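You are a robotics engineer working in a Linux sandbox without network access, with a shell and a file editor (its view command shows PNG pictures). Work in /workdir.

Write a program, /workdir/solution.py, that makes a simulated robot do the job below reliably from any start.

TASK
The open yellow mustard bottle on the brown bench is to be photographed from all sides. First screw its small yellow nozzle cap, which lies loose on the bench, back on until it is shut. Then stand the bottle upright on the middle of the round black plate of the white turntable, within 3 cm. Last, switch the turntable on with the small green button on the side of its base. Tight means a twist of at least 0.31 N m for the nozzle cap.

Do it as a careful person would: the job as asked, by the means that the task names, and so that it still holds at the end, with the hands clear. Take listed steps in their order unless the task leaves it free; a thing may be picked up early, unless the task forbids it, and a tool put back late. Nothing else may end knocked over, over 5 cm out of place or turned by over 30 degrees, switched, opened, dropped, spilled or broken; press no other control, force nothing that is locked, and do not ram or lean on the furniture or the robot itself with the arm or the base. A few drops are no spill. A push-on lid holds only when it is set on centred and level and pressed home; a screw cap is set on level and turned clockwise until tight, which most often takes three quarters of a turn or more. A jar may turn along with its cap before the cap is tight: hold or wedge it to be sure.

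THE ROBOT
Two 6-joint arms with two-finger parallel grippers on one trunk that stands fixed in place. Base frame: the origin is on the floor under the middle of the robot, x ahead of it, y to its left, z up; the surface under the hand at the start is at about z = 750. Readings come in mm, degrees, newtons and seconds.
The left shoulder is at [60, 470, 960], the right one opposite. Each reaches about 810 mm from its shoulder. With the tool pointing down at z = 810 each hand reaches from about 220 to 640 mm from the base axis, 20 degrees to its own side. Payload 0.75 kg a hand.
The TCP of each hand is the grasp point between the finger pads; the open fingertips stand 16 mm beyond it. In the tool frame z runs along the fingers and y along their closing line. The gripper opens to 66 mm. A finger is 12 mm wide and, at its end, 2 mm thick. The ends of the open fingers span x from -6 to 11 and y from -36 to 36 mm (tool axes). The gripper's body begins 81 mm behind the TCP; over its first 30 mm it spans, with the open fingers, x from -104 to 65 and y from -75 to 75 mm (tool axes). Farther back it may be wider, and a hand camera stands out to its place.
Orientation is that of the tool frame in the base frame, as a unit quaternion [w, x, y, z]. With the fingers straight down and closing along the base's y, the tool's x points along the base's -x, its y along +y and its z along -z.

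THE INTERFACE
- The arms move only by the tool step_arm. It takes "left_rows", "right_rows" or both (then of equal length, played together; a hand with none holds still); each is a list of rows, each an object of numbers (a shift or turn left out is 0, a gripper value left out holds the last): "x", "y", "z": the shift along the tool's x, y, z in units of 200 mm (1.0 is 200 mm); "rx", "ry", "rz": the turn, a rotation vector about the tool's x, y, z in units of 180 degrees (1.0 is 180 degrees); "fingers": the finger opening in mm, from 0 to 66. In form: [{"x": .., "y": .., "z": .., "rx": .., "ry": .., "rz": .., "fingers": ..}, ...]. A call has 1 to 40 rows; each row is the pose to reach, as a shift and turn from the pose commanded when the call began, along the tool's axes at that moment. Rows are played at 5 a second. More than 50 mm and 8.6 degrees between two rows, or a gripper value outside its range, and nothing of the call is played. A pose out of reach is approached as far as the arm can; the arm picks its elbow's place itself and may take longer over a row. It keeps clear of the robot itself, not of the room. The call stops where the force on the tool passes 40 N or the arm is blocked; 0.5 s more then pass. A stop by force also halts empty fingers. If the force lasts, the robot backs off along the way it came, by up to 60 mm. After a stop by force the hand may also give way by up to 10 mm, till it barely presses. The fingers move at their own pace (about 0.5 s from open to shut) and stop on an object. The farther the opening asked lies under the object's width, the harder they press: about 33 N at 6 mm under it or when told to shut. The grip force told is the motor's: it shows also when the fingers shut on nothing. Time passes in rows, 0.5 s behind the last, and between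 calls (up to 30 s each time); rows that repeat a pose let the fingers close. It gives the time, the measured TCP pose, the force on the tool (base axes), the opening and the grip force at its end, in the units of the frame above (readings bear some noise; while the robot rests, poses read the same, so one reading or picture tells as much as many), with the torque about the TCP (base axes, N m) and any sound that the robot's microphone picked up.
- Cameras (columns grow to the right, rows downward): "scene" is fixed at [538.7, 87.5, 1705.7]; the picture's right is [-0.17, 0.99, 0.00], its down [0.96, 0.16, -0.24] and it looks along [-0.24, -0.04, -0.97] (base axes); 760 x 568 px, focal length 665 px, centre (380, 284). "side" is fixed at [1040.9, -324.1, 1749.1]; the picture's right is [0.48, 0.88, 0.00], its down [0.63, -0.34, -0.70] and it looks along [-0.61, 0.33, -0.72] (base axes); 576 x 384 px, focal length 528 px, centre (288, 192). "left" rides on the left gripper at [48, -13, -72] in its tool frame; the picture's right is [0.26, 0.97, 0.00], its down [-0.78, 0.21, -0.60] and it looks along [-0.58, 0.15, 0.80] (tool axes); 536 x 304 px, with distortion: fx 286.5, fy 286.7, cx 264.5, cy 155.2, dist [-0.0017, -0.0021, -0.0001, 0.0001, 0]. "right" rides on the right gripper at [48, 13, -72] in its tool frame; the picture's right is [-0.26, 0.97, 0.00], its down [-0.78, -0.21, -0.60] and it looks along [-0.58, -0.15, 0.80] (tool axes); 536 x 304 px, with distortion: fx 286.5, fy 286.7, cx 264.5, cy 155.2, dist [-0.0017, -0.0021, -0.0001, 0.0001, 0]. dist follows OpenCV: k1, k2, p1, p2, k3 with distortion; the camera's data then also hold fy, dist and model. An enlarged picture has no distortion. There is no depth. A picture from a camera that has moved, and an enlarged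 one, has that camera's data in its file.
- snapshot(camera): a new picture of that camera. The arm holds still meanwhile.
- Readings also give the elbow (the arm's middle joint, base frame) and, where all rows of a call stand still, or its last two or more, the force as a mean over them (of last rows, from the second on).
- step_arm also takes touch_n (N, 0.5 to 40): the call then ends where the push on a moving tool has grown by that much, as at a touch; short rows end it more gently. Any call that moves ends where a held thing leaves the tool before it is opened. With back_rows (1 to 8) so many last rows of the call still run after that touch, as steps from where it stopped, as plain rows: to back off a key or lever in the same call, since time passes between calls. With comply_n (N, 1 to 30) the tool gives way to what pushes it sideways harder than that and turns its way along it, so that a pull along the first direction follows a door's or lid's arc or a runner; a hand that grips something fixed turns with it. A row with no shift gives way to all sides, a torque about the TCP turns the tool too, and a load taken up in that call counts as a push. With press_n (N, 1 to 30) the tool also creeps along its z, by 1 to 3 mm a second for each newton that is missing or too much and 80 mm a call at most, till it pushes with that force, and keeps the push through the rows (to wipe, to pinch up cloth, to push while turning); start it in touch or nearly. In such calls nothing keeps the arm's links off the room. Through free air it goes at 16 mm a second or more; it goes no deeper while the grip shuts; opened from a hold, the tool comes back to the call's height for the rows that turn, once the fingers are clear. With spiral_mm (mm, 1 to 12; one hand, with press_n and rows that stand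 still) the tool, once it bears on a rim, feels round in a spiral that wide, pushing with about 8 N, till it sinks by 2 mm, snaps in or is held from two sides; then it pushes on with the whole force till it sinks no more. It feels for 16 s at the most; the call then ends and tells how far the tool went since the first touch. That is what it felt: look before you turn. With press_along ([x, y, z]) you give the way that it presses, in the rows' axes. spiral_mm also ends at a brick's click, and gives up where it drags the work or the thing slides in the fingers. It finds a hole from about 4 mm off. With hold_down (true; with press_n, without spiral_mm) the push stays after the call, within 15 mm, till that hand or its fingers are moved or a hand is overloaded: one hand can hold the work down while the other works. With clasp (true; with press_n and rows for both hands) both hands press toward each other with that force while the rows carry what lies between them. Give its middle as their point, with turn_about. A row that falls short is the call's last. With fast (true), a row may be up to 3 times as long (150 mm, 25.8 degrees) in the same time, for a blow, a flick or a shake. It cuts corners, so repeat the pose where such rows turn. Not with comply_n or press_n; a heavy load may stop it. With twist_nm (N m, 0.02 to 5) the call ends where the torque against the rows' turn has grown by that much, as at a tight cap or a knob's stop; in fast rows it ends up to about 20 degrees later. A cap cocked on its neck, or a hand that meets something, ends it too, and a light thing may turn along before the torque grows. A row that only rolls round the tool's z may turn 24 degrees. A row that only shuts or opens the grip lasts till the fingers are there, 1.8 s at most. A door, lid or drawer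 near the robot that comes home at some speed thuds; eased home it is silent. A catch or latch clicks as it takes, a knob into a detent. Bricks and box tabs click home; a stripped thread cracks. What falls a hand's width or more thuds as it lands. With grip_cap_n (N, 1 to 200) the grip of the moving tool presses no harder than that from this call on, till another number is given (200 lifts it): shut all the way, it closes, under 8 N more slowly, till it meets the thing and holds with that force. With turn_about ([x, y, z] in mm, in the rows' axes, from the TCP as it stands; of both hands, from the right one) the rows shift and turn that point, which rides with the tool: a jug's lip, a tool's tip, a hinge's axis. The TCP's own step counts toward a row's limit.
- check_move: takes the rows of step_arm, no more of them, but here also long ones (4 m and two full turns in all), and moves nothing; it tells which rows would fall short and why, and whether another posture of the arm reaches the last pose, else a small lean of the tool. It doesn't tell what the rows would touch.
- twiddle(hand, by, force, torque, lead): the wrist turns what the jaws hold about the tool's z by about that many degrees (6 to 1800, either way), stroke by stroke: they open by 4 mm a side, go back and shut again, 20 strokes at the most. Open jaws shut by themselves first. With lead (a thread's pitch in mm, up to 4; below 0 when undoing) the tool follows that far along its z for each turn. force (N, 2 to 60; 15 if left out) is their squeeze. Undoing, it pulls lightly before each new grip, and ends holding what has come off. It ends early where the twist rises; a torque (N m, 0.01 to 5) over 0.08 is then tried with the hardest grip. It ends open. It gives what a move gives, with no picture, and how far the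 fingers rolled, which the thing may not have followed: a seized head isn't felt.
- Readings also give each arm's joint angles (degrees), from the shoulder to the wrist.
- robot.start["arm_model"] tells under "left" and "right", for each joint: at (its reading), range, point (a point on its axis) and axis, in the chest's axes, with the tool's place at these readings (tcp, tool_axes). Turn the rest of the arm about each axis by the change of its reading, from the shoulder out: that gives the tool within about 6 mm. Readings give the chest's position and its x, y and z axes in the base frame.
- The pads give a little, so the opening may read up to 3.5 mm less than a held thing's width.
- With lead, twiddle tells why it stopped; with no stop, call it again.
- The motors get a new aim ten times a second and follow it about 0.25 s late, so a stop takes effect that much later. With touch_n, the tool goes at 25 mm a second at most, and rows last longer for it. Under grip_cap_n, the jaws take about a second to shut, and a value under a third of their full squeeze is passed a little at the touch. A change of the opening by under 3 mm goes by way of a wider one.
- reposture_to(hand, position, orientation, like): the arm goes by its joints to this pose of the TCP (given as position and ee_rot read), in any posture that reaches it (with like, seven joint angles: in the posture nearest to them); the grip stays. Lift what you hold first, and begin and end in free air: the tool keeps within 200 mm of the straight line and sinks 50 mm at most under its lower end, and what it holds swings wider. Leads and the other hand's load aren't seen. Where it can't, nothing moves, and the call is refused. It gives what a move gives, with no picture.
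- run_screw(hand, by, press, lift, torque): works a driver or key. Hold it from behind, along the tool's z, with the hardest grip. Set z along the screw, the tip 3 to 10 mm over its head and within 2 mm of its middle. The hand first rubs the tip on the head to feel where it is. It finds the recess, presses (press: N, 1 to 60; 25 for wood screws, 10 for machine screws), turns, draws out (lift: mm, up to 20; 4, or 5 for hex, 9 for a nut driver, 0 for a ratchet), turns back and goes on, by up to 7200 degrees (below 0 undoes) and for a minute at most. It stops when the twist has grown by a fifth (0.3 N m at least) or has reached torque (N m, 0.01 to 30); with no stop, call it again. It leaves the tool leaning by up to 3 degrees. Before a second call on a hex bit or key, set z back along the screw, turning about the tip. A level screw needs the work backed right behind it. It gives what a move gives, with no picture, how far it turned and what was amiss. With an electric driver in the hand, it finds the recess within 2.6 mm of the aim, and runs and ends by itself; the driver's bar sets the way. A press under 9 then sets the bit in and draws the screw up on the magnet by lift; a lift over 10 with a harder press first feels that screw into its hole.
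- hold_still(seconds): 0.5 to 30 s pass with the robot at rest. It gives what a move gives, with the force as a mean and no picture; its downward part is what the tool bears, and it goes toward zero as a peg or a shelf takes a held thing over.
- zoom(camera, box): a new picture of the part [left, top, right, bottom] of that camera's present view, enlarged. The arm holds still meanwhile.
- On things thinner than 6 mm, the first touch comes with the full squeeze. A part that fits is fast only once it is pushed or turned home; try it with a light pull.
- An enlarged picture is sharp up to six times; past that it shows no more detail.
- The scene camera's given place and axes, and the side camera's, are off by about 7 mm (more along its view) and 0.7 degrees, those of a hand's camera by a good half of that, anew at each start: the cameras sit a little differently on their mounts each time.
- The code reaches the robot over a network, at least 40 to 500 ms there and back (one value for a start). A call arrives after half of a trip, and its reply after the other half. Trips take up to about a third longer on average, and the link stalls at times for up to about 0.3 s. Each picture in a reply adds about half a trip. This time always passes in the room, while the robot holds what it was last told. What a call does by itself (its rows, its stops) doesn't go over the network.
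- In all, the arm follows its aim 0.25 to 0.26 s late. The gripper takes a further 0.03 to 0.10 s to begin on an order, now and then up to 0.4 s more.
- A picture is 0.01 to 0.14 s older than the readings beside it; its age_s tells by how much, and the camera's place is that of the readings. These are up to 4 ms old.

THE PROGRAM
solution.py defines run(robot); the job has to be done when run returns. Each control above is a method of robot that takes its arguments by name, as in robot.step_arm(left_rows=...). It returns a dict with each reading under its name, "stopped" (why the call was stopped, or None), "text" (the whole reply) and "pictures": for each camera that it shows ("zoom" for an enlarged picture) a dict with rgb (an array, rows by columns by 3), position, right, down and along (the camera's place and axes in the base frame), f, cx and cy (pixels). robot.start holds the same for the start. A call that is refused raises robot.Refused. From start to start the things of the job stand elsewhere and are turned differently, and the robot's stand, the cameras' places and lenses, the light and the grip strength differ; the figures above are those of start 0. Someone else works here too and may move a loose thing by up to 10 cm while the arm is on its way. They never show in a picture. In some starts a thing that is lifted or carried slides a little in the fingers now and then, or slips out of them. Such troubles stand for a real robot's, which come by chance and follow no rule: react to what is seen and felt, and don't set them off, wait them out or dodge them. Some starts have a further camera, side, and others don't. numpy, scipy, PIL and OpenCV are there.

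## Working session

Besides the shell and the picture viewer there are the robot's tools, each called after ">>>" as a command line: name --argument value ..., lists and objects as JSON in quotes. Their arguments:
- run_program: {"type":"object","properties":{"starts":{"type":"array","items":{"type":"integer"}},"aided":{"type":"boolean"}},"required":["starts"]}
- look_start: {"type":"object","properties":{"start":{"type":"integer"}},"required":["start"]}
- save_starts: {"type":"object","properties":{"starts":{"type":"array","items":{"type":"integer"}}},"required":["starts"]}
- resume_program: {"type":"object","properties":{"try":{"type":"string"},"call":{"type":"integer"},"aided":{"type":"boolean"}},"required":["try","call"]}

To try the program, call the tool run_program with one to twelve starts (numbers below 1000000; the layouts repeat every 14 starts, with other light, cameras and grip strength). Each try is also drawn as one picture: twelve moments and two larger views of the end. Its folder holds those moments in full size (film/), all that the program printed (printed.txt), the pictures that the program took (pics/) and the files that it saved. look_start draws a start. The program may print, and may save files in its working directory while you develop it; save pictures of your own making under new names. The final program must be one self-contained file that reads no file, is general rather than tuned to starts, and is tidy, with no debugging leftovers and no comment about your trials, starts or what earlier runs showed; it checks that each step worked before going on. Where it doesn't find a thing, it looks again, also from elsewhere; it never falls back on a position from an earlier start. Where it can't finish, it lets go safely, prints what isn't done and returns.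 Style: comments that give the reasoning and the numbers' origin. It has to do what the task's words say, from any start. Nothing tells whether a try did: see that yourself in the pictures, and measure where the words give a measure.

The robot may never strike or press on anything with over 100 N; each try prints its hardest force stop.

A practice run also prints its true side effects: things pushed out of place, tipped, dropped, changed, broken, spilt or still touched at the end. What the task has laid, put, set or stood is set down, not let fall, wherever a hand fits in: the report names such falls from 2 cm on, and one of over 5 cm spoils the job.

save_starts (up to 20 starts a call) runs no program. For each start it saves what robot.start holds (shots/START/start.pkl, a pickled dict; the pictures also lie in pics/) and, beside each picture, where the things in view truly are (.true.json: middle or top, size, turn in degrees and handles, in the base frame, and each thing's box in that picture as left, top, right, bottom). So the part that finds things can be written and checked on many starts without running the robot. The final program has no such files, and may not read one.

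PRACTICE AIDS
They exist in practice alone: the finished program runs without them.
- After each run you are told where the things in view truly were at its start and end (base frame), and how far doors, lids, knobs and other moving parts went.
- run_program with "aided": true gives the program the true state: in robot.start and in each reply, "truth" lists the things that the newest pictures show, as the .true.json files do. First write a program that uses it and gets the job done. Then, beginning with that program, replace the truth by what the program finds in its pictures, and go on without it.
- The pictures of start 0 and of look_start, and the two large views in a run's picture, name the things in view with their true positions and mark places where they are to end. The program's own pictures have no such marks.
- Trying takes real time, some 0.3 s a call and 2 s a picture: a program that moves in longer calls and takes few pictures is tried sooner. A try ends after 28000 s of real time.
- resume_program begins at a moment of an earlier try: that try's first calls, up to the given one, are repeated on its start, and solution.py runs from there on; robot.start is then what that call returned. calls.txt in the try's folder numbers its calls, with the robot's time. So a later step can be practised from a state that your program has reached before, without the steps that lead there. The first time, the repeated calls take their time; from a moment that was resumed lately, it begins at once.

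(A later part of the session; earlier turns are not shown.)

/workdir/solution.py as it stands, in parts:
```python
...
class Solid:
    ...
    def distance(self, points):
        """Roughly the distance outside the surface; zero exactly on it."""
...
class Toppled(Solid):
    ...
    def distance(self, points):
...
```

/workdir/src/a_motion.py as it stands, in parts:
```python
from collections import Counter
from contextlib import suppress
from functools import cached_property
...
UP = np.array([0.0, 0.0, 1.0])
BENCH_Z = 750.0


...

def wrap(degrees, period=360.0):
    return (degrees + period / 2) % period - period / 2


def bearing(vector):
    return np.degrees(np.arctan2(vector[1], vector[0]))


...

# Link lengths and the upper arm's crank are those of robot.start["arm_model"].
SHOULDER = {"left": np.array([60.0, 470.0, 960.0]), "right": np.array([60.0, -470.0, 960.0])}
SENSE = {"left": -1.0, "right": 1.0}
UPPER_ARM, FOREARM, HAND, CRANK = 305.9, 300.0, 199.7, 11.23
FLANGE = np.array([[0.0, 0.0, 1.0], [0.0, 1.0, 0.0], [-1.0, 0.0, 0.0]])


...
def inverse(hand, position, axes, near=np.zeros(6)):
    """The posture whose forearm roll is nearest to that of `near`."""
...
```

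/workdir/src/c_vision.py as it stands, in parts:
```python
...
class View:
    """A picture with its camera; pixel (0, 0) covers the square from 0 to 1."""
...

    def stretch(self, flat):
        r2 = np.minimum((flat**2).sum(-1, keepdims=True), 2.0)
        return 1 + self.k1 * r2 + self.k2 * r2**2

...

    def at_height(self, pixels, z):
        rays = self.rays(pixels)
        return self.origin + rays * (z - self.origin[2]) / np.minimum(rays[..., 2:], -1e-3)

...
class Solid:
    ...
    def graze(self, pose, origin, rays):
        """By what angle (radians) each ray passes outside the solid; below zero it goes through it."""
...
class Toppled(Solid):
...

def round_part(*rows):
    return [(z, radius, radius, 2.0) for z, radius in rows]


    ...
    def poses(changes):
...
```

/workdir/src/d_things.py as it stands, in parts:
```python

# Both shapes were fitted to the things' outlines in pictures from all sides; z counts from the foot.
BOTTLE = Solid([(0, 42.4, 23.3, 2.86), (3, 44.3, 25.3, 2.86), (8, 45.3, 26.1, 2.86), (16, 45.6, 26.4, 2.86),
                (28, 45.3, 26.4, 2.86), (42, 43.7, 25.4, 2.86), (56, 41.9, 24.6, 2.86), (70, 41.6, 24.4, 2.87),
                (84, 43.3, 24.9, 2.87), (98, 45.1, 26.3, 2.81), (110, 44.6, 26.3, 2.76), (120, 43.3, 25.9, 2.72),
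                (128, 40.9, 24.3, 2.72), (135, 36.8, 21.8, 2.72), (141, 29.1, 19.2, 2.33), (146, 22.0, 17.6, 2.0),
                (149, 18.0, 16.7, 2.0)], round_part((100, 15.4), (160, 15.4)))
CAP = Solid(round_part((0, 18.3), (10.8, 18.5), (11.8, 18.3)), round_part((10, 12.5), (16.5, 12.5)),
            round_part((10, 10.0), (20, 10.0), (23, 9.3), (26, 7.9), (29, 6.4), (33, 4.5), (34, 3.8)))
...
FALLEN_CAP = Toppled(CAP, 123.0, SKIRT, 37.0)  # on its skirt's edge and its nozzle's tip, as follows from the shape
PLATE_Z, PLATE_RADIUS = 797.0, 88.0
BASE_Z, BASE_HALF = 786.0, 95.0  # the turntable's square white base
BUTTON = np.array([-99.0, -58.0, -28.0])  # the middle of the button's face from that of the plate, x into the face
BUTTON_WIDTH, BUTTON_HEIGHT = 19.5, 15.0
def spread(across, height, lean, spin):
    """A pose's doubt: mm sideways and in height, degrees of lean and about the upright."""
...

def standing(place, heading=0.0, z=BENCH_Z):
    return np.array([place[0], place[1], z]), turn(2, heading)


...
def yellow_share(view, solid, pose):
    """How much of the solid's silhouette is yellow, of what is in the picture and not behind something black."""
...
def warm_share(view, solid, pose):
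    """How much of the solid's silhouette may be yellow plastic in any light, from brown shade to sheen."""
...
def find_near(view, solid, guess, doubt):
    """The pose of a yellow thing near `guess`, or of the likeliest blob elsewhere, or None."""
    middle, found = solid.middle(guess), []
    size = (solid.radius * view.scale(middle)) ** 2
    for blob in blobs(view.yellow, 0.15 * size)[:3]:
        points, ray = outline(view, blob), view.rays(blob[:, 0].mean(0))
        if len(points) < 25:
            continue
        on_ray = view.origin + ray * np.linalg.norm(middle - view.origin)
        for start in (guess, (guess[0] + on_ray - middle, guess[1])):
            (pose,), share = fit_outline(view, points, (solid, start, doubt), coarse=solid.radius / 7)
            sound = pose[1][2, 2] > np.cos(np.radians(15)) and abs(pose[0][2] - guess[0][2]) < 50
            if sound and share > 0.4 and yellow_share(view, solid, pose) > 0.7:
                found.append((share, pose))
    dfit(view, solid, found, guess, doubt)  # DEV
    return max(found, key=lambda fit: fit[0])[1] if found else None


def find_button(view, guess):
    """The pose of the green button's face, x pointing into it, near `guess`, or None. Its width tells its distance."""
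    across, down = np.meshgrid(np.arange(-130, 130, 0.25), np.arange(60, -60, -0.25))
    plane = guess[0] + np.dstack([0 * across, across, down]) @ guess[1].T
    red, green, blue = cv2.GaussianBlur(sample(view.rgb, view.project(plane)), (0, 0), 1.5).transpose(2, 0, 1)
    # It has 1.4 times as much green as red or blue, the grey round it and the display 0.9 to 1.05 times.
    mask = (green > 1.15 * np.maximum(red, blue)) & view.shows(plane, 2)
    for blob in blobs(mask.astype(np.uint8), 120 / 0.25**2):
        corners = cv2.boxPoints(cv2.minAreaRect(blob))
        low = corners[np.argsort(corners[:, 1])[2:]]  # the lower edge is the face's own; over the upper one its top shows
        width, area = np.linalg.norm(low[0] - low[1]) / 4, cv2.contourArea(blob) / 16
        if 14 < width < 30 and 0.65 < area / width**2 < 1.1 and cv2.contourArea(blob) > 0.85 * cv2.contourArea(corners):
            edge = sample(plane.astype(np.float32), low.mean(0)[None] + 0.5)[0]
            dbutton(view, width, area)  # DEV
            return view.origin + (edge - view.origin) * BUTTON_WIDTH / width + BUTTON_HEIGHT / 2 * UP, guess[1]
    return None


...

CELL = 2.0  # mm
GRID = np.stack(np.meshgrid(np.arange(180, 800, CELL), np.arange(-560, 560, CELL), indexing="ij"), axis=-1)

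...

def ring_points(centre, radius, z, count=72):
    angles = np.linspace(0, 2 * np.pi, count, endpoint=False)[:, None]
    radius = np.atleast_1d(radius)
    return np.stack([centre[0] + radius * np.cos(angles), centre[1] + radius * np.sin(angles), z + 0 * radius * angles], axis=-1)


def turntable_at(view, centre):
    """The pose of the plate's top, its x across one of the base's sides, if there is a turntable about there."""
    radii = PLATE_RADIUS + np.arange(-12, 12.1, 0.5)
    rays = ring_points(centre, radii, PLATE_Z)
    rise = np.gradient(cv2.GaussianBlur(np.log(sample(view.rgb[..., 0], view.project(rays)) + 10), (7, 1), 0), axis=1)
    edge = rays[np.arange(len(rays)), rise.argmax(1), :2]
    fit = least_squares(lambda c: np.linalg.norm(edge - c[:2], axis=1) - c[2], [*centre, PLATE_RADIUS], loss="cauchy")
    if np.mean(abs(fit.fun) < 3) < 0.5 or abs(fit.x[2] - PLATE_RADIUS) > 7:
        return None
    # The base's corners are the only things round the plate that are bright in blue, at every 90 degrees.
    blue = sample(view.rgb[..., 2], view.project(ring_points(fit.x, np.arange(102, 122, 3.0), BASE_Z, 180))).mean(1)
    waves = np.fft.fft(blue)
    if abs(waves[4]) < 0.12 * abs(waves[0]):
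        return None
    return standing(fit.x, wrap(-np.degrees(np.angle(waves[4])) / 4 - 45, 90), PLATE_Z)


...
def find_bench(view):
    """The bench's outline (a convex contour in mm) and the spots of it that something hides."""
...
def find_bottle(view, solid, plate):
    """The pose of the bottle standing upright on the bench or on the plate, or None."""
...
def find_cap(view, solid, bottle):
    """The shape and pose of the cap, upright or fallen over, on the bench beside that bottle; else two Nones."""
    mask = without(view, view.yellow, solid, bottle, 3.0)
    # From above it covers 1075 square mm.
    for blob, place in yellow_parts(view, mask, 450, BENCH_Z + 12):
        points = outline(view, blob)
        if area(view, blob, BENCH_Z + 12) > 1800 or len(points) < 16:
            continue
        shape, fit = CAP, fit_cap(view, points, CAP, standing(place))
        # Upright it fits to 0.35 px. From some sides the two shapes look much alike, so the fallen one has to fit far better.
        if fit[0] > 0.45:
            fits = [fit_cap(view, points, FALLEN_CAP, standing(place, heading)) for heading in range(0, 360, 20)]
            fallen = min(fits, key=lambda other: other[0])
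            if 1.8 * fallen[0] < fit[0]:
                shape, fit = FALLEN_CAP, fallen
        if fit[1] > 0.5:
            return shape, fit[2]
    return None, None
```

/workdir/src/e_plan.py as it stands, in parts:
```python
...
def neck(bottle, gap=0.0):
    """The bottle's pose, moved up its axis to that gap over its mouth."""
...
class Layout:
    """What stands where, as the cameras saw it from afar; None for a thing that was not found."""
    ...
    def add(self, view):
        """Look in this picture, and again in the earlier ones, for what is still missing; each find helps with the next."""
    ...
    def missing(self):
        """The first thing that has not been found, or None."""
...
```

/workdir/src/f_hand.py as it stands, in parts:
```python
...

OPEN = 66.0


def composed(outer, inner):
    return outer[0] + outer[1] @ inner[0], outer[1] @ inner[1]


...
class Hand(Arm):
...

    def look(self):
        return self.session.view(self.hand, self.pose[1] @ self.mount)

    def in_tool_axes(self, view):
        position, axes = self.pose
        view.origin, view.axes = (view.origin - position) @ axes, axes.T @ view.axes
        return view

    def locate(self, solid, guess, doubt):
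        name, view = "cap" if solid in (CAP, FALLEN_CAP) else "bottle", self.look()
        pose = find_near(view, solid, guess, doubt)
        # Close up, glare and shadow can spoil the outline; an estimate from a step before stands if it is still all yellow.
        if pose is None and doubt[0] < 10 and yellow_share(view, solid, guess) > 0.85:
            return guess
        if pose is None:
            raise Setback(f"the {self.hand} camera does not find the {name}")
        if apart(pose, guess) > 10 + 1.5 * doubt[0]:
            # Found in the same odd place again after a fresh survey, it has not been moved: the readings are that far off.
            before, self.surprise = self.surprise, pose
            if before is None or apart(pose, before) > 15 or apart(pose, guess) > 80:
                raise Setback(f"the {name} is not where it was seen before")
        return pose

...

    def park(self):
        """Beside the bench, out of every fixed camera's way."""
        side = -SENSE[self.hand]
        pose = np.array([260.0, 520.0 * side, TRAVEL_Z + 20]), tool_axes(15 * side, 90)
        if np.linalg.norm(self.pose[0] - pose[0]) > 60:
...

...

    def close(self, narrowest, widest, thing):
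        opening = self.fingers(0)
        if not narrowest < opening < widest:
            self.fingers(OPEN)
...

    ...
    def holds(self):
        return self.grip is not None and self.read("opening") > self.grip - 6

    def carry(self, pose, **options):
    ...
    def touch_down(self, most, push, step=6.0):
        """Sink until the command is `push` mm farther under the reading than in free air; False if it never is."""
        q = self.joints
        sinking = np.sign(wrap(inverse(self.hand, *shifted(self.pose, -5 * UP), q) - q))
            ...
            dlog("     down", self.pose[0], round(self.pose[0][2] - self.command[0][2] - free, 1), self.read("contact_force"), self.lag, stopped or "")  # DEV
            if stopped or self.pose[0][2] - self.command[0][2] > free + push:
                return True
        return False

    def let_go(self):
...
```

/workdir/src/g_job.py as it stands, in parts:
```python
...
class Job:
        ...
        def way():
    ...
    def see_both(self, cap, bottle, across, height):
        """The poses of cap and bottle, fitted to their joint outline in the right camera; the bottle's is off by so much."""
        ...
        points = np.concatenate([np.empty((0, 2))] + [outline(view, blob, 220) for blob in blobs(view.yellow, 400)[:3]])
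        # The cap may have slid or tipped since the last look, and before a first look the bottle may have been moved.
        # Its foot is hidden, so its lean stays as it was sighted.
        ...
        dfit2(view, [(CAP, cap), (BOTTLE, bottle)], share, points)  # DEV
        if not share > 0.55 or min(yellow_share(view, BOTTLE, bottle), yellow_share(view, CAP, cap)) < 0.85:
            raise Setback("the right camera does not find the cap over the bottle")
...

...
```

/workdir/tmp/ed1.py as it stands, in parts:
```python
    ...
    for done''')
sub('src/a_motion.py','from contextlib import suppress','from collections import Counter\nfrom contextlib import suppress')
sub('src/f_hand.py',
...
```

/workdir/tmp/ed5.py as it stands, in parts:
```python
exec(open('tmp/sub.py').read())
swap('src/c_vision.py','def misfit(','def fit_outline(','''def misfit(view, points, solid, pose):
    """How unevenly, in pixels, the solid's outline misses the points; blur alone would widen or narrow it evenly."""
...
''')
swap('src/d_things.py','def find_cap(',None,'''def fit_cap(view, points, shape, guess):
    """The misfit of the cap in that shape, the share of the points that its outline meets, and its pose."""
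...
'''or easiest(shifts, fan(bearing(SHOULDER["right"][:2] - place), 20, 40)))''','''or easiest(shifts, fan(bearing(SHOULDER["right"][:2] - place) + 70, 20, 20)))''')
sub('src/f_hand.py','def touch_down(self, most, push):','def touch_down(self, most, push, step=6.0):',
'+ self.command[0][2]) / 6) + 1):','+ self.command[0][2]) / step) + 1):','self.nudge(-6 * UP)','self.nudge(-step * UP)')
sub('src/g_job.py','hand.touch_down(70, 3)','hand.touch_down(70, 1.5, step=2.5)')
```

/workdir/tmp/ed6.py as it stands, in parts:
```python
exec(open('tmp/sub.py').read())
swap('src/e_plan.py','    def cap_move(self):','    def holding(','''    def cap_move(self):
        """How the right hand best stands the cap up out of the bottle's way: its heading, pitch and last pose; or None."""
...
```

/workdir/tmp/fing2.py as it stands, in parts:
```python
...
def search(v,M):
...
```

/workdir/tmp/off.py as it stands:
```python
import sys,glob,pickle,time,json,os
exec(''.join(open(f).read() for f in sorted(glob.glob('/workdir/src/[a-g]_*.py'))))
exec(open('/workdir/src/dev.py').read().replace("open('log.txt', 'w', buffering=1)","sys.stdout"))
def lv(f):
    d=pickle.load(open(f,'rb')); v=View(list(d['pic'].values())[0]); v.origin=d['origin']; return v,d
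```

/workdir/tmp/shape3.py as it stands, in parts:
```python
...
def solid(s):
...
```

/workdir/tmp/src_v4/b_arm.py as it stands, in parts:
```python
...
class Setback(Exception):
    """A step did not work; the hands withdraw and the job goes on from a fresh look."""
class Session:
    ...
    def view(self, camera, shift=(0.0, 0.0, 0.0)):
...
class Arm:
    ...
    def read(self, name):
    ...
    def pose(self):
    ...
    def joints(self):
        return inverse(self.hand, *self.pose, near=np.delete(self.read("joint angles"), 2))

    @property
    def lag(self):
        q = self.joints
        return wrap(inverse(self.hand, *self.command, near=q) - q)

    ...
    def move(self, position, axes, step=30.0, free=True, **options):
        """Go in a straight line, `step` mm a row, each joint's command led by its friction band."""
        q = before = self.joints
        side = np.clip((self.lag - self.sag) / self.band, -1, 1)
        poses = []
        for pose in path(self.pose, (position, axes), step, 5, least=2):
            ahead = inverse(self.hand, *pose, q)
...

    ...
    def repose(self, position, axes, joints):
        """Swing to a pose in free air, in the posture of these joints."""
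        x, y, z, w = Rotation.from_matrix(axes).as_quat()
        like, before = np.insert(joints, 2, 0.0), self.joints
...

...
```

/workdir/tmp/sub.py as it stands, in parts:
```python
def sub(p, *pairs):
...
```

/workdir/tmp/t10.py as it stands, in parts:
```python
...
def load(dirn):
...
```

>>> run_program --starts '[137,141,142,143,145,146]' --aided true

```text
start 137: the program ran to its end; ended at 282 s after 222 calls; force stops 0; side effects: none; picture: runs/048_start137/film.png
truly, at the start (base frame, mm): mustard bottle middle [484.0, -122.0, 830.0], turned 180.0 degrees; photo turntable top [470.0, 100.0, 797.0], turned 0.0 degrees; turntable button middle [373.0, 42.0, 769.0], slid to -0.0 (shut 0.0, open 2.0); turntable plate middle [470.0, 100.0, 793.0], turned to -0.0 degrees (shut 0.0, open 90.0); photo turntable middle [470.0, 100.0, 768.0], turned -90.0 degrees; nozzle cap middle [341.0, -230.0, 767.0], turned 180.0 degrees; soup can middle [561.0, -330.0, 801.0], turned 180.0 degrees; battery pack middle [576.0, 100.0, 769.0], turned -90.0 degrees
truly, at the end (base frame, mm): mustard bottle middle [484.0, -122.0, 830.0], turned 180.0 degrees; photo turntable top [470.0, 100.0, 797.0], turned 0.0 degrees; turntable button middle [373.0, 42.0, 769.0], slid to -0.0 (shut 0.0, open 2.0); nozzle cap middle [303.0, -276.0, 767.0], turned 149.0 degrees; soup can middle [561.0, -330.0, 801.0], turned 180.0 degrees
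truly, parts that move: turntable button slides from 0 (shut) to 2 (open) mm: -0 at the start, -0 to -0 on the way, -0 at the end; turntable plate turns from 0 (shut) to 90 (open) degrees: -0 at the start, -0 to -0 on the way, -0 at the end
inject 1 45 False
inject 2 45 True
upright again after step 7
Not done: the cap is not screwed tight.
Not done: the bottle is not on the plate's middle.
Not done: the turntable is not switched on.

start 141: the program ran to its end; ended at 170 s after 150 calls; force stops 0; side effects: none; picture: runs/048_start141/film.png
truly, at the start (base frame, mm): mustard bottle middle [444.0, -171.0, 830.0], turned 180.0 degrees; photo turntable top [470.0, 100.0, 797.0], turned 0.0 degrees; turntable button middle [373.0, 42.0, 769.0], slid to -0.0 (shut 0.0, open 2.0); turntable plate middle [470.0, 100.0, 793.0], turned to -0.0 degrees (shut 0.0, open 90.0); photo turntable middle [470.0, 100.0, 768.0], turned -90.0 degrees; battery pack middle [576.0, 100.0, 769.0], turned -90.0 degrees; nozzle cap middle [299.0, -230.0, 767.0], turned 180.0 degrees; soup can middle [519.0, -330.0, 801.0], turned 180.0 degrees
truly, at the end (base frame, mm): mustard bottle middle [444.0, -171.0, 830.0], turned 180.0 degrees; photo turntable top [470.0, 100.0, 797.0], turned 0.0 degrees; turntable button middle [373.0, 42.0, 769.0], slid to -0.0 (shut 0.0, open 2.0); nozzle cap middle [273.0, -244.0, 767.0], turned -151.0 degrees; soup can middle [519.0, -330.0, 801.0], turned 180.0 degrees
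truly, parts that move: turntable button slides from 0 (shut) to 2 (open) mm: -0 at the start, -0 to -0 on the way, -0 at the end; turntable plate turns from 0 (shut) to 90 (open) degrees: -0 at the start, -0 to -0 on the way, -0 at the end
inject 1 25 False
upright again after step 5
Not done: the cap is not screwed tight.
Not done: the bottle is not on the plate's middle.
Not done: the turntable is not switched on.

start 142: the program crashed; ended at 54 s after 47 calls; force stops 0; side effects: none; picture: runs/048_start142/film.png
truly, at the start (base frame, mm): mustard bottle middle [510.0, -114.0, 830.0], turned 180.0 degrees; photo turntable top [470.0, 150.0, 797.0], turned 0.0 degrees; turntable button middle [373.0, 92.0, 769.0], slid to -0.0 (shut 0.0, open 2.0); turntable plate middle [470.0, 150.0, 793.0], turned to -0.0 degrees (shut 0.0, open 90.0); photo turntable middle [470.0, 150.0, 768.0], turned -90.0 degrees; nozzle cap middle [400.0, -100.0, 767.0], turned 180.0 degrees; battery pack middle [576.0, 150.0, 769.0], turned -90.0 degrees; soup can middle [620.0, -200.0, 801.0], turned 180.0 degrees
truly, at the end (base frame, mm): mustard bottle middle [510.0, -114.0, 830.0], turned 180.0 degrees; photo turntable top [470.0, 150.0, 797.0], turned 0.0 degrees; turntable button middle [373.0, 92.0, 769.0], slid to -0.0 (shut 0.0, open 2.0); nozzle cap middle [291.0, -221.0, 763.0], turned 144.0 degrees
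truly, parts that move: turntable button slides from 0 (shut) to 2 (open) mm: -0 at the start, -0 to -0 on the way, -0 at the end; turntable plate turns from 0 (shut) to 90 (open) degrees: -0 at the start, -0 to -0 on the way, -0 at the end
inject 1 33 False
Traceback (most recent call last):
  File "solution.py", line 1750, in run
    if not job.advance():
           ~~~~~~~~~~~^^
  File "solution.py", line 1846, in advance
    w, m = best(O, margin); print('inject', F['n'], round(m), shape is FALLEN_CAP); dlog('INJECT')
                                                    ~~~~~^^^
OverflowError: cannot convert float infinity to integer

start 143: the program ran to its end; ended at 212 s after 149 calls; force stops 0; side effects: none; picture: runs/048_start143/film.png
truly, at the start (base frame, mm): mustard bottle middle [420.0, 56.0, 830.0], turned 180.0 degrees; photo turntable top [420.0, 200.0, 797.0], turned 0.0 degrees; turntable plate middle [420.0, 200.0, 793.0], turned to -0.0 degrees (shut 0.0, open 90.0); photo turntable middle [420.0, 200.0, 768.0], turned -90.0 degrees; battery pack middle [526.0, 200.0, 769.0], turned -90.0 degrees; nozzle cap middle [350.0, -188.0, 767.0], turned -180.0 degrees; soup can middle [570.0, -288.0, 801.0], turned 180.0 degrees
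truly, at the end (base frame, mm): mustard bottle middle [420.0, 56.0, 830.0], turned 180.0 degrees; photo turntable top [420.0, 200.0, 797.0], turned 0.0 degrees
truly, parts that move: turntable plate turns from 0 (shut) to 90 (open) degrees: -0 at the start, -0 to -0 on the way, -0 at the end; turntable button slides from 0 (shut) to 2 (open) mm: -0 at the start, -0 to -0 on the way, -0 at the end
inject 1 45 False
inject 2 16 True
upright again after step 5
Not done: the cap is not screwed tight.
Not done: the bottle is not on the plate's middle.
Not done: the turntable is not switched on.

start 145: the program ran to its end; ended at 188 s after 156 calls; force stops 0; side effects: none; picture: runs/048_start145/film.png
truly, at the start (base frame, mm): mustard bottle middle [370.0, 26.0, 830.0], turned 180.0 degrees; photo turntable top [520.0, 200.0, 797.0], turned 0.0 degrees; turntable button middle [423.0, 142.0, 769.0], slid to -0.0 (shut 0.0, open 2.0); turntable plate middle [520.0, 200.0, 793.0], turned to -0.0 degrees (shut 0.0, open 90.0); photo turntable middle [520.0, 200.0, 768.0], turned -90.0 degrees; nozzle cap middle [308.0, -130.0, 767.0], turned 180.0 degrees; battery pack middle [626.0, 200.0, 769.0], turned -90.0 degrees; soup can middle [528.0, -230.0, 801.0], turned 180.0 degrees
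truly, at the end (base frame, mm): mustard bottle middle [370.0, 26.0, 830.0], turned 180.0 degrees; photo turntable top [520.0, 200.0, 797.0], turned 0.0 degrees; turntable button middle [423.0, 142.0, 769.0], slid to -0.0 (shut 0.0, open 2.0)
truly, parts that move: turntable button slides from 0 (shut) to 2 (open) mm: -0 at the start, -0 to -0 on the way, -0 at the end; turntable plate turns from 0 (shut) to 90 (open) degrees: -0 at the start, -0 to -0 on the way, -0 at the end
inject 1 45 False
inject 2 -2 True
upright again after step 5
Not done: the cap is not screwed tight.
Not done: the bottle is not on the plate's middle.
Not done: the turntable is not switched on.

start 146: the program ran to its end; ended at 263 s after 166 calls; force stops 0; side effects: none; picture: runs/048_start146/film.png
truly, at the start (base frame, mm): mustard bottle middle [389.0, -147.0, 830.0], turned 180.0 degrees; photo turntable top [470.0, 150.0, 797.0], turned 0.0 degrees; turntable button middle [373.0, 92.0, 769.0], slid to -0.0 (shut 0.0, open 2.0); turntable plate middle [470.0, 150.0, 793.0], turned to -0.0 degrees (shut 0.0, open 90.0); photo turntable middle [470.0, 150.0, 768.0], turned -90.0 degrees; nozzle cap middle [400.0, -245.0, 767.0], turned -180.0 degrees; battery pack middle [576.0, 150.0, 769.0], turned -90.0 degrees
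truly, at the end (base frame, mm): mustard bottle middle [291.0, -60.0, 830.0], turned -97.0 degrees; photo turntable top [470.0, 150.0, 797.0], turned 0.0 degrees; turntable button middle [373.0, 92.0, 769.0], slid to -0.0 (shut 0.0, open 2.0); nozzle cap middle [301.0, -248.0, 767.0], turned -2.0 degrees
truly, parts that move: turntable button slides from 0 (shut) to 2 (open) mm: -0 at the start, -0 to -0 on the way, -0 at the end; turntable plate turns from 0 (shut) to 90 (open) degrees: -0 at the start, -0 to -0 on the way, -0 at the end
inject 1 16 False
upright again after step 5
Not done: the cap is not screwed tight.
Not done: the bottle is not on the plate's middle.
Not done: the turntable is not switched on.
```

```bash
cd /workdir && for f in e20 e21 e22 e23; do echo "## $f"; cat tmp/$f.py | cut -c1-220; done; python3 tmp/res.py 048 | cut -c1-330
```

```text
## e20

def tz(s, name, cam):
    for c in (cam, 'scene'):
        for t in s.call('snapshot', camera=c).get('truth') or []:
            if t['name'] == name: return t['centre'][2], t['tilt']
    return np.nan, np.nan
def run(robot):
    job = Job(robot); dstart(job); s = job.session; h = job.right
    for hand in (job.right, job.left): hand.park(); hand.calibrate()
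    for k in range(3):
        try:
            L = job.survey(); cap, _ = best([facing(L.cap, a) for a in fan(bearing(L.cap[0] - SHOULDER["right"]), 25, 125)], lambda c, b: ease('right', cap_way_in(cap_grip(c))[::-1], L.posts(L.bottle)))
            job.grasp_cap(cap); home = h.pose; out = []
            for up in (39, 150, 290, 290, 290, 30):
                h.go(shifted(home, up * UP)); z, t = tz(s, 'nozzle cap', 'right'); out.append(f"{h.pose[0][2] - home[0][2] - z + 767:.0f}/t{t}")
                if not h.holds: break
                if up == 290: s.call('hold_still', seconds=4)
            print('cap', out, h.read('opening'))
            if h.holds: h.touch_down(50, 4)
        except Setback as e: print('SB', e)
        job.clear()
        try:
            L = job.survey(); way, m = L.move_for([(L.bottle, AMPLE)] if k else L.workplaces())
            if not k:
                job.move_bottle(L, way); job.clear(); L = job.survey(); way, m = L.move_for([(L.bottle, AMPLE)])
            b = job.hands[way[0]]; job.grasp_bottle(b, BOTTLE, way[2], way[1]); home = b.pose; b.bear(True); out = []
            for up in (15, 30, 45, 60, 60, 60, 60):
                b.go(shifted(home, up * UP), step=12); z, t = tz(s, 'mustard bottle', way[0]); out.append(f"{b.pose[0][2] - home[0][2] - z + 830:.0f}/t{t}")
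                if up == 60: s.call('hold_still', seconds=3)
            print('bottle', way[:2], out, b.grip, b.read('opening'))
            b.touch_down(90, 10); b.let_go(); b.way_out = [backed(b.pose, LOOK_BACK, LOOK_UP)]
        except Setback as e: print('SB', e)
        job.clear()
## e21

def run(robot):
    job = Job(robot); dstart(job); s = job.session; h = job.left; h.mount = np.zeros(3)
    def tz():
        for t in s.call('snapshot', camera='left').get('truth') or []:
            if t['name'] == 'mustard bottle': return t['centre'][2]
    h.grip = h.read('opening'); home = h.pose; out = []
    for k in range(16):
        h.nudge(4 * UP); out.append(f"{h.pose[0][2] - home[0][2]:.0f}/{tz() - 830:.0f}/{h.read('finger_force'):.0f}N/{h.read('contact_force')[2]:.0f}")
    print(out)
## e22

def run(robot):
    job = Job(robot); dstart(job); s = job.session; h = job.right; h.mount = np.zeros(3); h.grip = h.read('opening')
    s.robot.start['pictures'].setdefault('side', None)
    h.relax()
    p, ax = h.pose; R = from_rotvec(11 * ax[:, 0]); foot = p + 18 * ax[:, 2]
    h.go((foot + R @ (p - foot) + 3 * UP, R @ ax), step=5); dtruth(s, 'tilted')
    h.touch_down(25, 5); dtruth(s, 'touched')
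    try: job.screw()
    except Setback as e: print(e)
    dtruth(s, 'screwed'); h.let_go(); dtruth(s, 'free'); h.go(shifted(h.pose, 60 * UP)); dtruth(s, 'up')
## e23

F = {'bottle': 1, 'cap': 1, 'seat': 1, 'centre': 1, 'blind': 1, 'button': 1}
def once(k):
    if F[k] > 0: F[k] -= 1; dlog('INJECT', k); print('inject', k); return True
    return False
_survey, _fetch, _see, _centre, _fb = Job.survey, Job.fetch_cap, Job.see_both, Job.centre, find_button
def survey(self):
    if not F['bottle'] and once('blind'):
        c, self.cameras = self.cameras, []
        try: return _survey(self)
        finally: self.cameras = c
    L = _survey(self)
    if once('bottle'): L.bottle = shifted(L.bottle, np.array([-10, -75., 0]))
    return L
def fetch(self, cap, bottle): return _fetch(self, shifted(cap, np.array([55, -55., 0])) if once('cap') else cap, bottle)
def see(self, *a):
    r = _see(self, *a)
    if once('seat'): raise Setback('injected')
    return r
def centre(self, hand, bottle):
    _centre(self, hand, bottle)
    if once('centre'): hand.carry(shifted(hand.pose, np.array([10, 32., 0])))
def find_button(view, guess): return None if once('button') else _fb(view, guess)
Job.survey, Job.fetch_cap, Job.see_both, Job.centre = survey, fetch, see, centre
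== 048_start137 inject 1 45 False | inject 2 45 True | upright again after step 7 | Not done: the cap is not screwed tight. | Not done: the bottle is not on the plate's middle. | Not done: the turntable is not switched on.
   6:mv c90 s[ l336.9, 40:mv c180 s[ l342.8, cm-63.0, 78:mv c180 s[ l340., cm-63.0, 115:mv c0 s[ l320., cm-63.0, 151:mv c0 s[ l320., cm-63.0, 186:mv c0 s[ l320.2
== 048_start141 inject 1 25 False | upright again after step 5 | Not done: the cap is not screwed tight. | Not done: the bottle is not on the plate's middle. | Not done: the turntable is not switched on.
   6:mv c120 s[ l300., cm-94.0, 45:mv c180 s[ l300., cm-95.0, 81:mv c180 s[ l300., cm-95.0, 117:mv c0 s[ l299.2
== 048_start142 path("solution.py")["run"](Robot()) |   File "solution.py", line 1750, in run |     if not job.advance(): |            ~~~~~~~~~~~^^ |   File "solution.py", line 1846, in advance |     w, m = best(O, margin); print('inject', F['n'], round(m), shape is FALLEN_CAP); dlog('INJECT') |                                 
   6:mv c150 s[ l318.2
== 048_start143 inject 1 45 False | inject 2 16 True | upright again after step 5 | Not done: the cap is not screwed tight. | Not done: the bottle is not on the plate's middle. | Not done: the turntable is not switched on.
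   6:mv c90 s[ l414.6, 42:mv c0 s[ l423., cm-78.0, 82:mv c0 s[ l420.2, cm-78.0, 116:mv c0 s[ l419.6
== 048_start145 inject 1 45 False | inject 2 -2 True | upright again after step 5 | Not done: the cap is not screwed tight. | Not done: the bottle is not on the plate's middle. | Not done: the turntable is not switched on.
   6:mv c270 s[ l338.5, 41:mv c0 s[ l343., cm-26.0, 79:mv c0 s[ l340., cm-26.0, 117:mv c0 s[ l338.6
== 048_start146 inject 1 16 False | upright again after step 5 | Not done: the cap is not screwed tight. | Not done: the bottle is not on the plate's middle. | Not done: the turntable is not switched on.
   5:mv c330 s[ l298.5, cm-58.0, 41:mv r70 s0 l30, cm36.0, 87:mv c0 s[ l318.5, cm36.0, 124:mv c0 s[ l318.2
```

```bash
cd /workdir && cat > tmp/t18.py <<'EOF'
# vision functions on useless pictures must not raise
exec(open('/workdir/tmp/off.py').read())
import traceback, warnings
warnings.simplefilter('error')
def dlog(*a): pass
def dfit(*a): pass
def dfit2(*a): pass
def dbutton(*a): pass
S=pickle.load(open('shots/0/start.pkl','rb')); rng=np.random.default_rng(0)
def pics(p):
    im=np.asarray(p['rgb']); h,w=im.shape[:2]
    yield 'black',np.zeros_like(im); yield 'white',np.full_like(im,255); yield 'noise',rng.integers(0,256,im.shape).astype(np.uint8)
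    yield 'yellow',np.tile(np.array([230,190,20],np.uint8),(h,w,1)); yield 'brown',np.tile(np.array([190,130,70],np.uint8),(h,w,1))
    yield 'green',np.tile(np.array([60,160,60],np.uint8),(h,w,1))
    yield 'flip',im[::-1].copy(); yield 'dark',(im*.15).astype(np.uint8); yield 'bright',np.clip(im*3.,0,255).astype(np.uint8)
    for k in range(6):
        b=cv2.resize(rng.integers(0,4,(6+3*k,8+3*k)).astype(np.uint8),(w,h),interpolation=cv2.INTER_NEAREST)
        yield f'blocks{k}',np.array([[230,190,20],[190,130,70],[30,30,30],[250,250,250]],np.uint8)[b]
class J:
    def __init__(s,v): s.right=s; s.v=v
    def look(s): return s.v
for cam in ('scene','right'):
    for name,im in pics(S['pictures'][cam]):
        v=View({**S['pictures'][cam],'rgb':im}); b=standing((400,-60)); c=standing((350,-180)); out=[]
        def lay():
            L=Layout(BOTTLE,[]); L.add(v); return L.missing()
        def both():
            try: return Job.see_both(J(v),neck(b,20),b,12,3) and 1
            except Setback: return 'SB'
        for tag,f in dict(lay=lay,near=lambda:find_near(v,BOTTLE,b,spread(30,15,4,5)),nearc=lambda:find_near(v,CAP,c,spread(30,15,4,5)),
                          bot=lambda:find_bottle(v,BOTTLE,standing((500,150),0,797)),cap=lambda:find_cap(v,BOTTLE,b)[0],bench=lambda:find_bench(v)[0],
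                          btn=lambda:find_button(v,standing((400,0),0,769)),ys=lambda:yellow_share(v,BOTTLE,b),ws=lambda:warm_share(v,BOTTLE,b),both=both).items():
            try: r=f(); out.append(f"{tag}={'-' if r is None else r if isinstance(r,str) else round(r,1) if isinstance(r,float) else 'x'}")
            except Exception as e: out.append(f'{tag}=!!!{type(e).__name__}:{str(e)[:60]}@{traceback.extract_tb(e.__traceback__)[2].name if len(traceback.extract_tb(e.__traceback__))>2 else ""}')
        print(cam,name,*out,flush=True)
EOF
time python3 tmp/t18.py
```

```text
scene black lay=turntable near=- nearc=- bot=- cap=- bench=- btn=- ys=0.0 ws=0.0 both=!!!RuntimeWarning:Mean of empty slice.@see_both
scene white lay=turntable near=- nearc=- bot=- cap=- bench=- btn=- ys=0.0 ws=0.0 both=!!!RuntimeWarning:Mean of empty slice.@see_both
scene noise lay=turntable near=- nearc=- bot=- cap=- bench=- btn=- ys=0.0 ws=0.0 both=!!!RuntimeWarning:Mean of empty slice.@see_both
scene yellow lay=turntable near=- nearc=- bot=- cap=- bench=x btn=- ys=1.0 ws=0.0 both=!!!RuntimeWarning:Mean of empty slice.@see_both
scene brown lay=turntable near=- nearc=- bot=- cap=- bench=x btn=- ys=0.0 ws=0.0 both=!!!RuntimeWarning:Mean of empty slice.@see_both
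scene green lay=turntable near=- nearc=- bot=- cap=- bench=- btn=- ys=0.0 ws=0.0 both=!!!RuntimeWarning:Mean of empty slice.@see_both
scene flip lay=turntable near=- nearc=x bot=- cap=x bench=x btn=- ys=0.0 ws=0.0 both=SB
scene dark lay=- near=x nearc=x bot=x cap=- bench=x btn=- ys=0.2 ws=0.0 both=SB
scene bright lay=turntable near=- nearc=- bot=- cap=x bench=- btn=- ys=0.1 ws=0.0 both=SB
scene blocks0 lay=upright bottle near=- nearc=- bot=- cap=- bench=x btn=- ys=0.0 ws=0.0 both=SB
scene blocks1 lay=turntable near=- nearc=- bot=- cap=- bench=x btn=- ys=0.0 ws=0.0 both=SB
scene blocks2 lay=turntable near=- nearc=- bot=- cap=- bench=x btn=- ys=0.7 ws=0.0 both=SB
scene blocks3 lay=turntable near=- nearc=- bot=- cap=- bench=x btn=- ys=1.0 ws=0.0 both=SB
scene blocks4 lay=upright bottle near=- nearc=- bot=- cap=x bench=- btn=- ys=1.0 ws=0.0 both=SB
scene blocks5 lay=turntable near=- nearc=- bot=- cap=x bench=- btn=- ys=1.0 ws=0.0 both=SB
right black lay=turntable near=- nearc=- bot=- cap=- bench=- btn=- ys=0.0 ws=0.0 both=!!!RuntimeWarning:Mean of empty slice.@see_both
right white lay=turntable near=- nearc=- bot=- cap=- bench=- btn=- ys=0.0 ws=0.0 both=!!!RuntimeWarning:Mean of empty slice.@see_both
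right noise lay=turntable near=- nearc=- bot=- cap=- bench=- btn=- ys=0.0 ws=0.3 both=!!!RuntimeWarning:Mean of empty slice.@see_both
right yellow lay=turntable near=- nearc=- bot=- cap=- bench=x btn=- ys=1.0 ws=1.0 both=!!!RuntimeWarning:Mean of empty slice.@see_both
right brown lay=turntable near=- nearc=- bot=- cap=- bench=x btn=- ys=0.0 ws=1.0 both=!!!RuntimeWarning:Mean of empty slice.@see_both
right green lay=turntable near=- nearc=- bot=- cap=- bench=- btn=- ys=0.0 ws=0.0 both=!!!RuntimeWarning:Mean of empty slice.@see_both
right flip lay=turntable near=- nearc=- bot=- cap=- bench=x btn=- ys=0.0 ws=0.5 both=SB
right dark lay=turntable near=- nearc=x bot=- cap=x bench=- btn=- ys=0.0 ws=1.0 both=SB
right bright lay=turntable near=- nearc=- bot=- cap=- bench=- btn=- ys=1.0 ws=0.5 both=SB
right blocks0 lay=upright bottle near=- nearc=- bot=- cap=- bench=x btn=- ys=0.0 ws=0.0 both=SB
right blocks1 lay=turntable near=- nearc=- bot=- cap=x bench=- btn=- ys=0.1 ws=0.6 both=SB
right blocks2 lay=turntable near=- nearc=- bot=- cap=x bench=- btn=- ys=0.4 ws=0.2 both=SB
right blocks3 lay=turntable near=- nearc=- bot=- cap=x bench=- btn=- ys=0.4 ws=0.4 both=SB
right blocks4 lay=upright bottle near=- nearc=- bot=- cap=x bench=- btn=- ys=1.0 ws=0.6 both=SB
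right blocks5 lay=upright bottle near=- nearc=- bot=- cap=x bench=- btn=- ys=0.2 ws=0.4 both=SBException ignored in: <_io.FileIO name='shots/0/start.pkl' mode='rb' closefd=True>
Traceback (most recent call last):
  File "/workdir/tmp/t18.py", line 9, in <module>
    S=pickle.load(open('shots/0/start.pkl','rb')); rng=np.random.default_rng(0)
ResourceWarning: unclosed file <_io.BufferedReader name='shots/0/start.pkl'>

real	1m46.817s
user	1m40.516s
sys	0m6.969s
```

```bash
cd /workdir && rm -rf tmp/src_v5 && cp -r src tmp/src_v5 && cat > tmp/ed7.py <<'EOF'
exec(open('tmp/sub.py').read())
sub('src/a_motion.py','from collections import Counter\n','''"""Screw the nozzle cap on the mustard bottle, stand the bottle on the turntable and switch the turntable on.

The job is a loop: park the hands, survey the bench from afar, take the one step that is due.

1. If the two hands cannot both get at the bottle where it stands, one of them moves it to where they can.
2. The left hand holds the bottle down on the bench while the right sets the cap on and screws it tight.
3. One hand stands the bottle on the middle of the plate.
4. One hand presses the green button. The job ends when the bottle is seen to go round.

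A step that goes wrong raises Setback: loads are set down, the hands withdraw and the loop looks again.
Things are located by fitting their outlines, roughly by a fixed camera and finely by that of the hand that goes for them.

Units are mm, degrees, N and N m. A pose is a position and a rotation matrix, in the base frame unless said otherwise.
"""

from collections import Counter
''',
'BENCH_Z = 750.0\n','BENCH_Z = 750.0  # as given with the robot\n',
'''def wrap(degrees, period=360.0):
''','''def wrap(degrees, period=360.0):
    """The same angle, nearest to zero."""
''',
'''def bearing(vector):
''','''def bearing(vector):
    """The heading of a vector: its angle from x toward y."""
''',
'''# Link lengths and the upper arm's crank are those of robot.start["arm_model"].
SHOULDER = {"left": np.array([60.0, 470.0, 960.0]), "right": np.array([60.0, -470.0, 960.0])}
SENSE = {"left": -1.0, "right": 1.0}
''','''# Shoulders, link lengths and the upper arm's crank are those of robot.start["arm_model"].
SHOULDER = {"left": np.array([60.0, 470.0, 960.0]), "right": np.array([60.0, -470.0, 960.0])}
SENSE = {"left": -1.0, "right": 1.0}  # the left arm's base and rolls count the other way round
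''',
'''[-1.0, 0.0, 0.0]])
''','''[-1.0, 0.0, 0.0]])  # the tool's axes in those of the last link
''')
sub('src/b_arm.py','''        return inverse(self.hand, *self.pose, near=np.delete(self.read("joint angles"), 2))
''','''        """The six joints at the pose read; the third of the seven angles that the robot tells is always zero."""
        return inverse(self.hand, *self.pose, near=np.delete(self.read("joint angles"), 2))
''','''    def lag(self):
''','''    def lag(self):
        """Each joint's command less its reading."""
''','''        """Go in a straight line, `step` mm a row, each joint's command led by its friction band."""
''','''        """Go in a straight line, `step` mm a row, each joint's command led by its friction band.

        `free` is false where the load drags on the bench, for then the joints' lag tells nothing of their friction.
        """
''','''        """Swing to a pose in free air, in the posture of these joints."""
''','''        """Swing to a pose in free air, in the posture of these joints; returns why it did not get there, or None."""
''')
sub('src/c_vision.py','''    def stretch(self, flat):
''','''    def stretch(self, flat):
        """The lens's radial distortion, held still beyond the picture's corners."""
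''','''    def at_height(self, pixels, z):
''','''    def at_height(self, pixels, z):
        """Where the pixels' rays meet the level plane at that height."""
''','''def round_part(*rows):
''','''def round_part(*rows):
    """A part of a Solid from rows of height and radius."""
''')
sub('src/d_things.py','''

# Both shapes were fitted''','''

# ---------------------------------------------------------------- the things of the job

# Both shapes were fitted''',
'''PLATE_Z, PLATE_RADIUS = 797.0, 88.0
BASE_Z, BASE_HALF = 786.0, 95.0  # the turntable's square white base
''','''
# The turntable's own measures: its plate on top of a square white base, 190 mm a side.
PLATE_Z, PLATE_RADIUS, BASE_Z = BENCH_Z + 47, 88.0, BENCH_Z + 36
''','''def standing(place, heading=0.0, z=BENCH_Z):
''','''def standing(place, heading=0.0, z=BENCH_Z):
    """The pose of a thing that stands upright there."""
''','''    """The pose of a yellow thing near `guess`, or of the likeliest blob elsewhere, or None."""
''','''    """The pose of a yellow thing near `guess`, or of the likeliest blob elsewhere, or None.

    A true fit meets well over half of the outline and is yellow nearly all over; the limits leave room for glare.
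    """
''','''        if 14 < width < 30 and 0.65''','''        # Seen from a guess that is up to a third nearer or farther, it is a nearly square block that fills its box.
        if 14 < width < 30 and 0.65''',
'''CELL = 2.0  # mm
GRID =''','''CELL = 2.0  # mm, about a pixel of a fixed camera
# From the robot's platform to beyond the hands' reach.
GRID =''','''def ring_points(centre, radius, z, count=72):
''','''def ring_points(centre, radius, z, count=72):
    """Points on level circles, by angle and radius."""
''','''    radii = PLATE_RADIUS + np.arange(-12, 12.1, 0.5)
''','''    # The plate's edge is where the picture brightens most along each spoke; half the spokes must agree on one circle.
    radii = PLATE_RADIUS + np.arange(-12, 12.1, 0.5)
''','''    # From above it covers 1075 square mm.
''','''    # From above it covers 1075 square mm, from the side 750.
''')
sub('src/f_hand.py','OPEN = 66.0\n','OPEN = 66.0  # the gripper\'s widest\n','''def composed(outer, inner):
''','''def composed(outer, inner):
    """A pose given in the frame of another, in the frame of that other."""
''','''    def look(self):
''','''    def look(self):
        """A new view from the hand's camera, in the frame of the readings."""
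''','''    def locate(self, solid, guess, doubt):
''','''    def locate(self, solid, guess, doubt):
        """Look for the thing near its expected pose. Far from there, somebody has moved it and the plan is void."""
''','''        position, axes = self.pose
        if np.linalg.norm(position - pose[0]) > 35''','''        position, axes = self.pose  # a loaded arm rests up to 20 mm and 4 degrees off its aim
        if np.linalg.norm(position - pose[0]) > 35''','''    def park(self):
        """Beside the bench, out of every fixed camera's way."""''','''    def park(self):
        """Beside the bench, out of every fixed camera's way. The floor there is the second background for the mount."""''',
'''    def close(self, narrowest, widest, thing):
''','''    def close(self, narrowest, widest, thing):
        """Shut the fingers, which must stop at the thing's width."""
''','''        return self.grip is not None and self.read("opening") > self.grip - 6
''','''        """Whether the fingers are still as far apart as when they closed, less the 3.5 mm of the pads' give and some more."""
        return self.grip is not None and self.read("opening") > self.grip - 6
''','''        """Sink until the command is `push` mm farther under the reading than in free air; False if it never is."""
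''','''        """Sink, by `most` mm at the most, until the command is `push` mm farther under the reading than in free air.

        The force reading is too rough for this. A millimetre of push is worth 1 N far out and 4 N near the shoulder.
        """
''','''            if stopped or self.pose[0][2] - self.command[0][2] > free + push:
                return True
        return False
''','''            if stopped or self.pose[0][2] - self.command[0][2] > free + push:
                return
''')
sub('src/g_job.py','''        # The cap may have slid or tipped since the last look''','''        if len(points) < 25:
            raise Setback("the right camera sees neither cap nor bottle")
        # The cap may have slid or tipped since the last look''','if not share > 0.55 or min(','if share < 0.55 or min(')
EOF
python3 tmp/ed7.py && grep -n "touch_down" src/*.py && ./build.sh final && python3 - <<'EOF'
import ast,re
s=open('/workdir/solution.py').read(); t=ast.parse(s)
names=set()
for n in ast.walk(t):
    if isinstance(n,(ast.FunctionDef,ast.ClassDef)): names.add(n.name)
    if isinstance(n,ast.Name) and isinstance(n.ctx,ast.Store): names.add(n.id)
    if isinstance(n,ast.Attribute) and isinstance(n.ctx,ast.Store): names.add(n.attr)
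    if isinstance(n,ast.alias): names.add(n.asname or n.name)
print('used once:',[k for k in sorted(names) if len(re.findall(r'\b'+k+r'\b',s))<2])
for f in ast.walk(t):
    if isinstance(f,ast.FunctionDef):
        st={n.id for n in ast.walk(f) if isinstance(n,ast.Name) and isinstance(n.ctx,ast.Store)}|{a.arg for a in f.args.args}
        ld={n.id for n in ast.walk(f) if isinstance(n,ast.Name) and isinstance(n.ctx,ast.Load)}
        if st-ld-{'_','self'}: print(f.name,st-ld-{'_','self'})
L=s.split('\n'); print([(i+1,len(l)) for i,l in enumerate(L) if len(l)>130]); print(sum(len(l)>120 for l in L)); print([l for l in L if re.search(r'\bd(log|truth|fit|move|survey|button|start)',l)])
EOF
```

```text
src/f_hand.py:139:    def touch_down(self, most, push, step=6.0):
src/g_job.py:155:                hand.touch_down(lift + 30, 14)
src/g_job.py:209:                hand.touch_down(70, 3, step=3)
src/g_job.py:268:            hand.touch_down(25, 5)
src/g_job.py:304:                hand.touch_down(hand.pose[0][2] - home[0][2] + 20, 3, step=3)
src/g_job.py:338:        hand.touch_down(4, 3)
src/g_job.py:411:        self.left.touch_down(10, 5)
1768 solution.py
used once: ['run']
[(294, 132), (481, 131), (1040, 132)]
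46
[]
```

```bash
cd /workdir && sed -n '294p;481p;1040p' solution.py; python3 - <<'EOF'
exec(open('/workdir/tmp/off.py').read())
import re
x,z=np.meshgrid(np.arange(-20,20,.1),np.arange(0,36,.1)); print('side area',(CAP.distance(np.dstack([x,0*x,z]))<0).sum()*.01)
E=[]
for d in glob.glob('runs/04[024]_*'):
    for l in open(d+'/log.txt'):
        m=re.search(r' err \[([^]]*)\] \[([^]]*)\]',l)
        if m: E.append([np.linalg.norm([float(v) for v in g.split()]) for g in m.groups()])
print(len(E),np.percentile(E,[50,99,99.9,100],axis=0))
EOF
```

```text
        # A camera's white lies anywhere from 200 to 255; the brightest red is made 255, so that overexposure always looks the same.
        return view.f[0] * np.min([thing[0].graze(pose, view.origin, rays) for thing, pose in zip(things, poses(changes))], axis=0)
            """Flatter than 48 degrees the hand would meet the bench, so it turns the cap by 80; from there it drops on its foot."""
side area 821.95
3051 [[ 2.5  0.5]
 [12.7  1.9]
 [19.8  2.5]
 [50.9 48.3]]
```

```bash
cd /workdir && python3 - <<'EOF'
exec(open('tmp/sub.py').read())
sub('src/c_vision.py',"# A camera's white lies anywhere from 200 to 255; the brightest red is made 255, so that overexposure always looks the same.",
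"# A camera's white lies anywhere from 200 to 255; the brightest red is made 255, so that glare always looks the same.",
'''        return view.f[0] * np.min([thing[0].graze(pose, view.origin, rays) for thing, pose in zip(things, poses(changes))], axis=0)
''','''        angles = [solid.graze(pose, view.origin, rays) for (solid, _, _), pose in zip(things, poses(changes))]
        return view.f[0] * np.min(angles, axis=0)
''')
sub('src/e_plan.py','"""Flatter than 48 degrees the hand would meet the bench, so it turns the cap by 80; from there it drops on its foot."""',
'"""Under 48 degrees the hand would meet the bench, so it turns the cap by 80; from there it tips onto its foot."""')
sub('src/d_things.py','from the side 750.','from the side 820.',
'# Seen from a guess that is up to a third nearer or farther, it is a nearly square block that fills its box.',
"# It is a nearly square block that fills its box; its width here errs as much as the guess's distance, by up to half.")
sub('src/f_hand.py','# a loaded arm rests up to 20 mm and 4 degrees off its aim','# friction alone leaves it up to 20 mm and 3 degrees off')
EOF
./build.sh && cp -r src tmp/src_v6
```

```text
1876 solution.py
```

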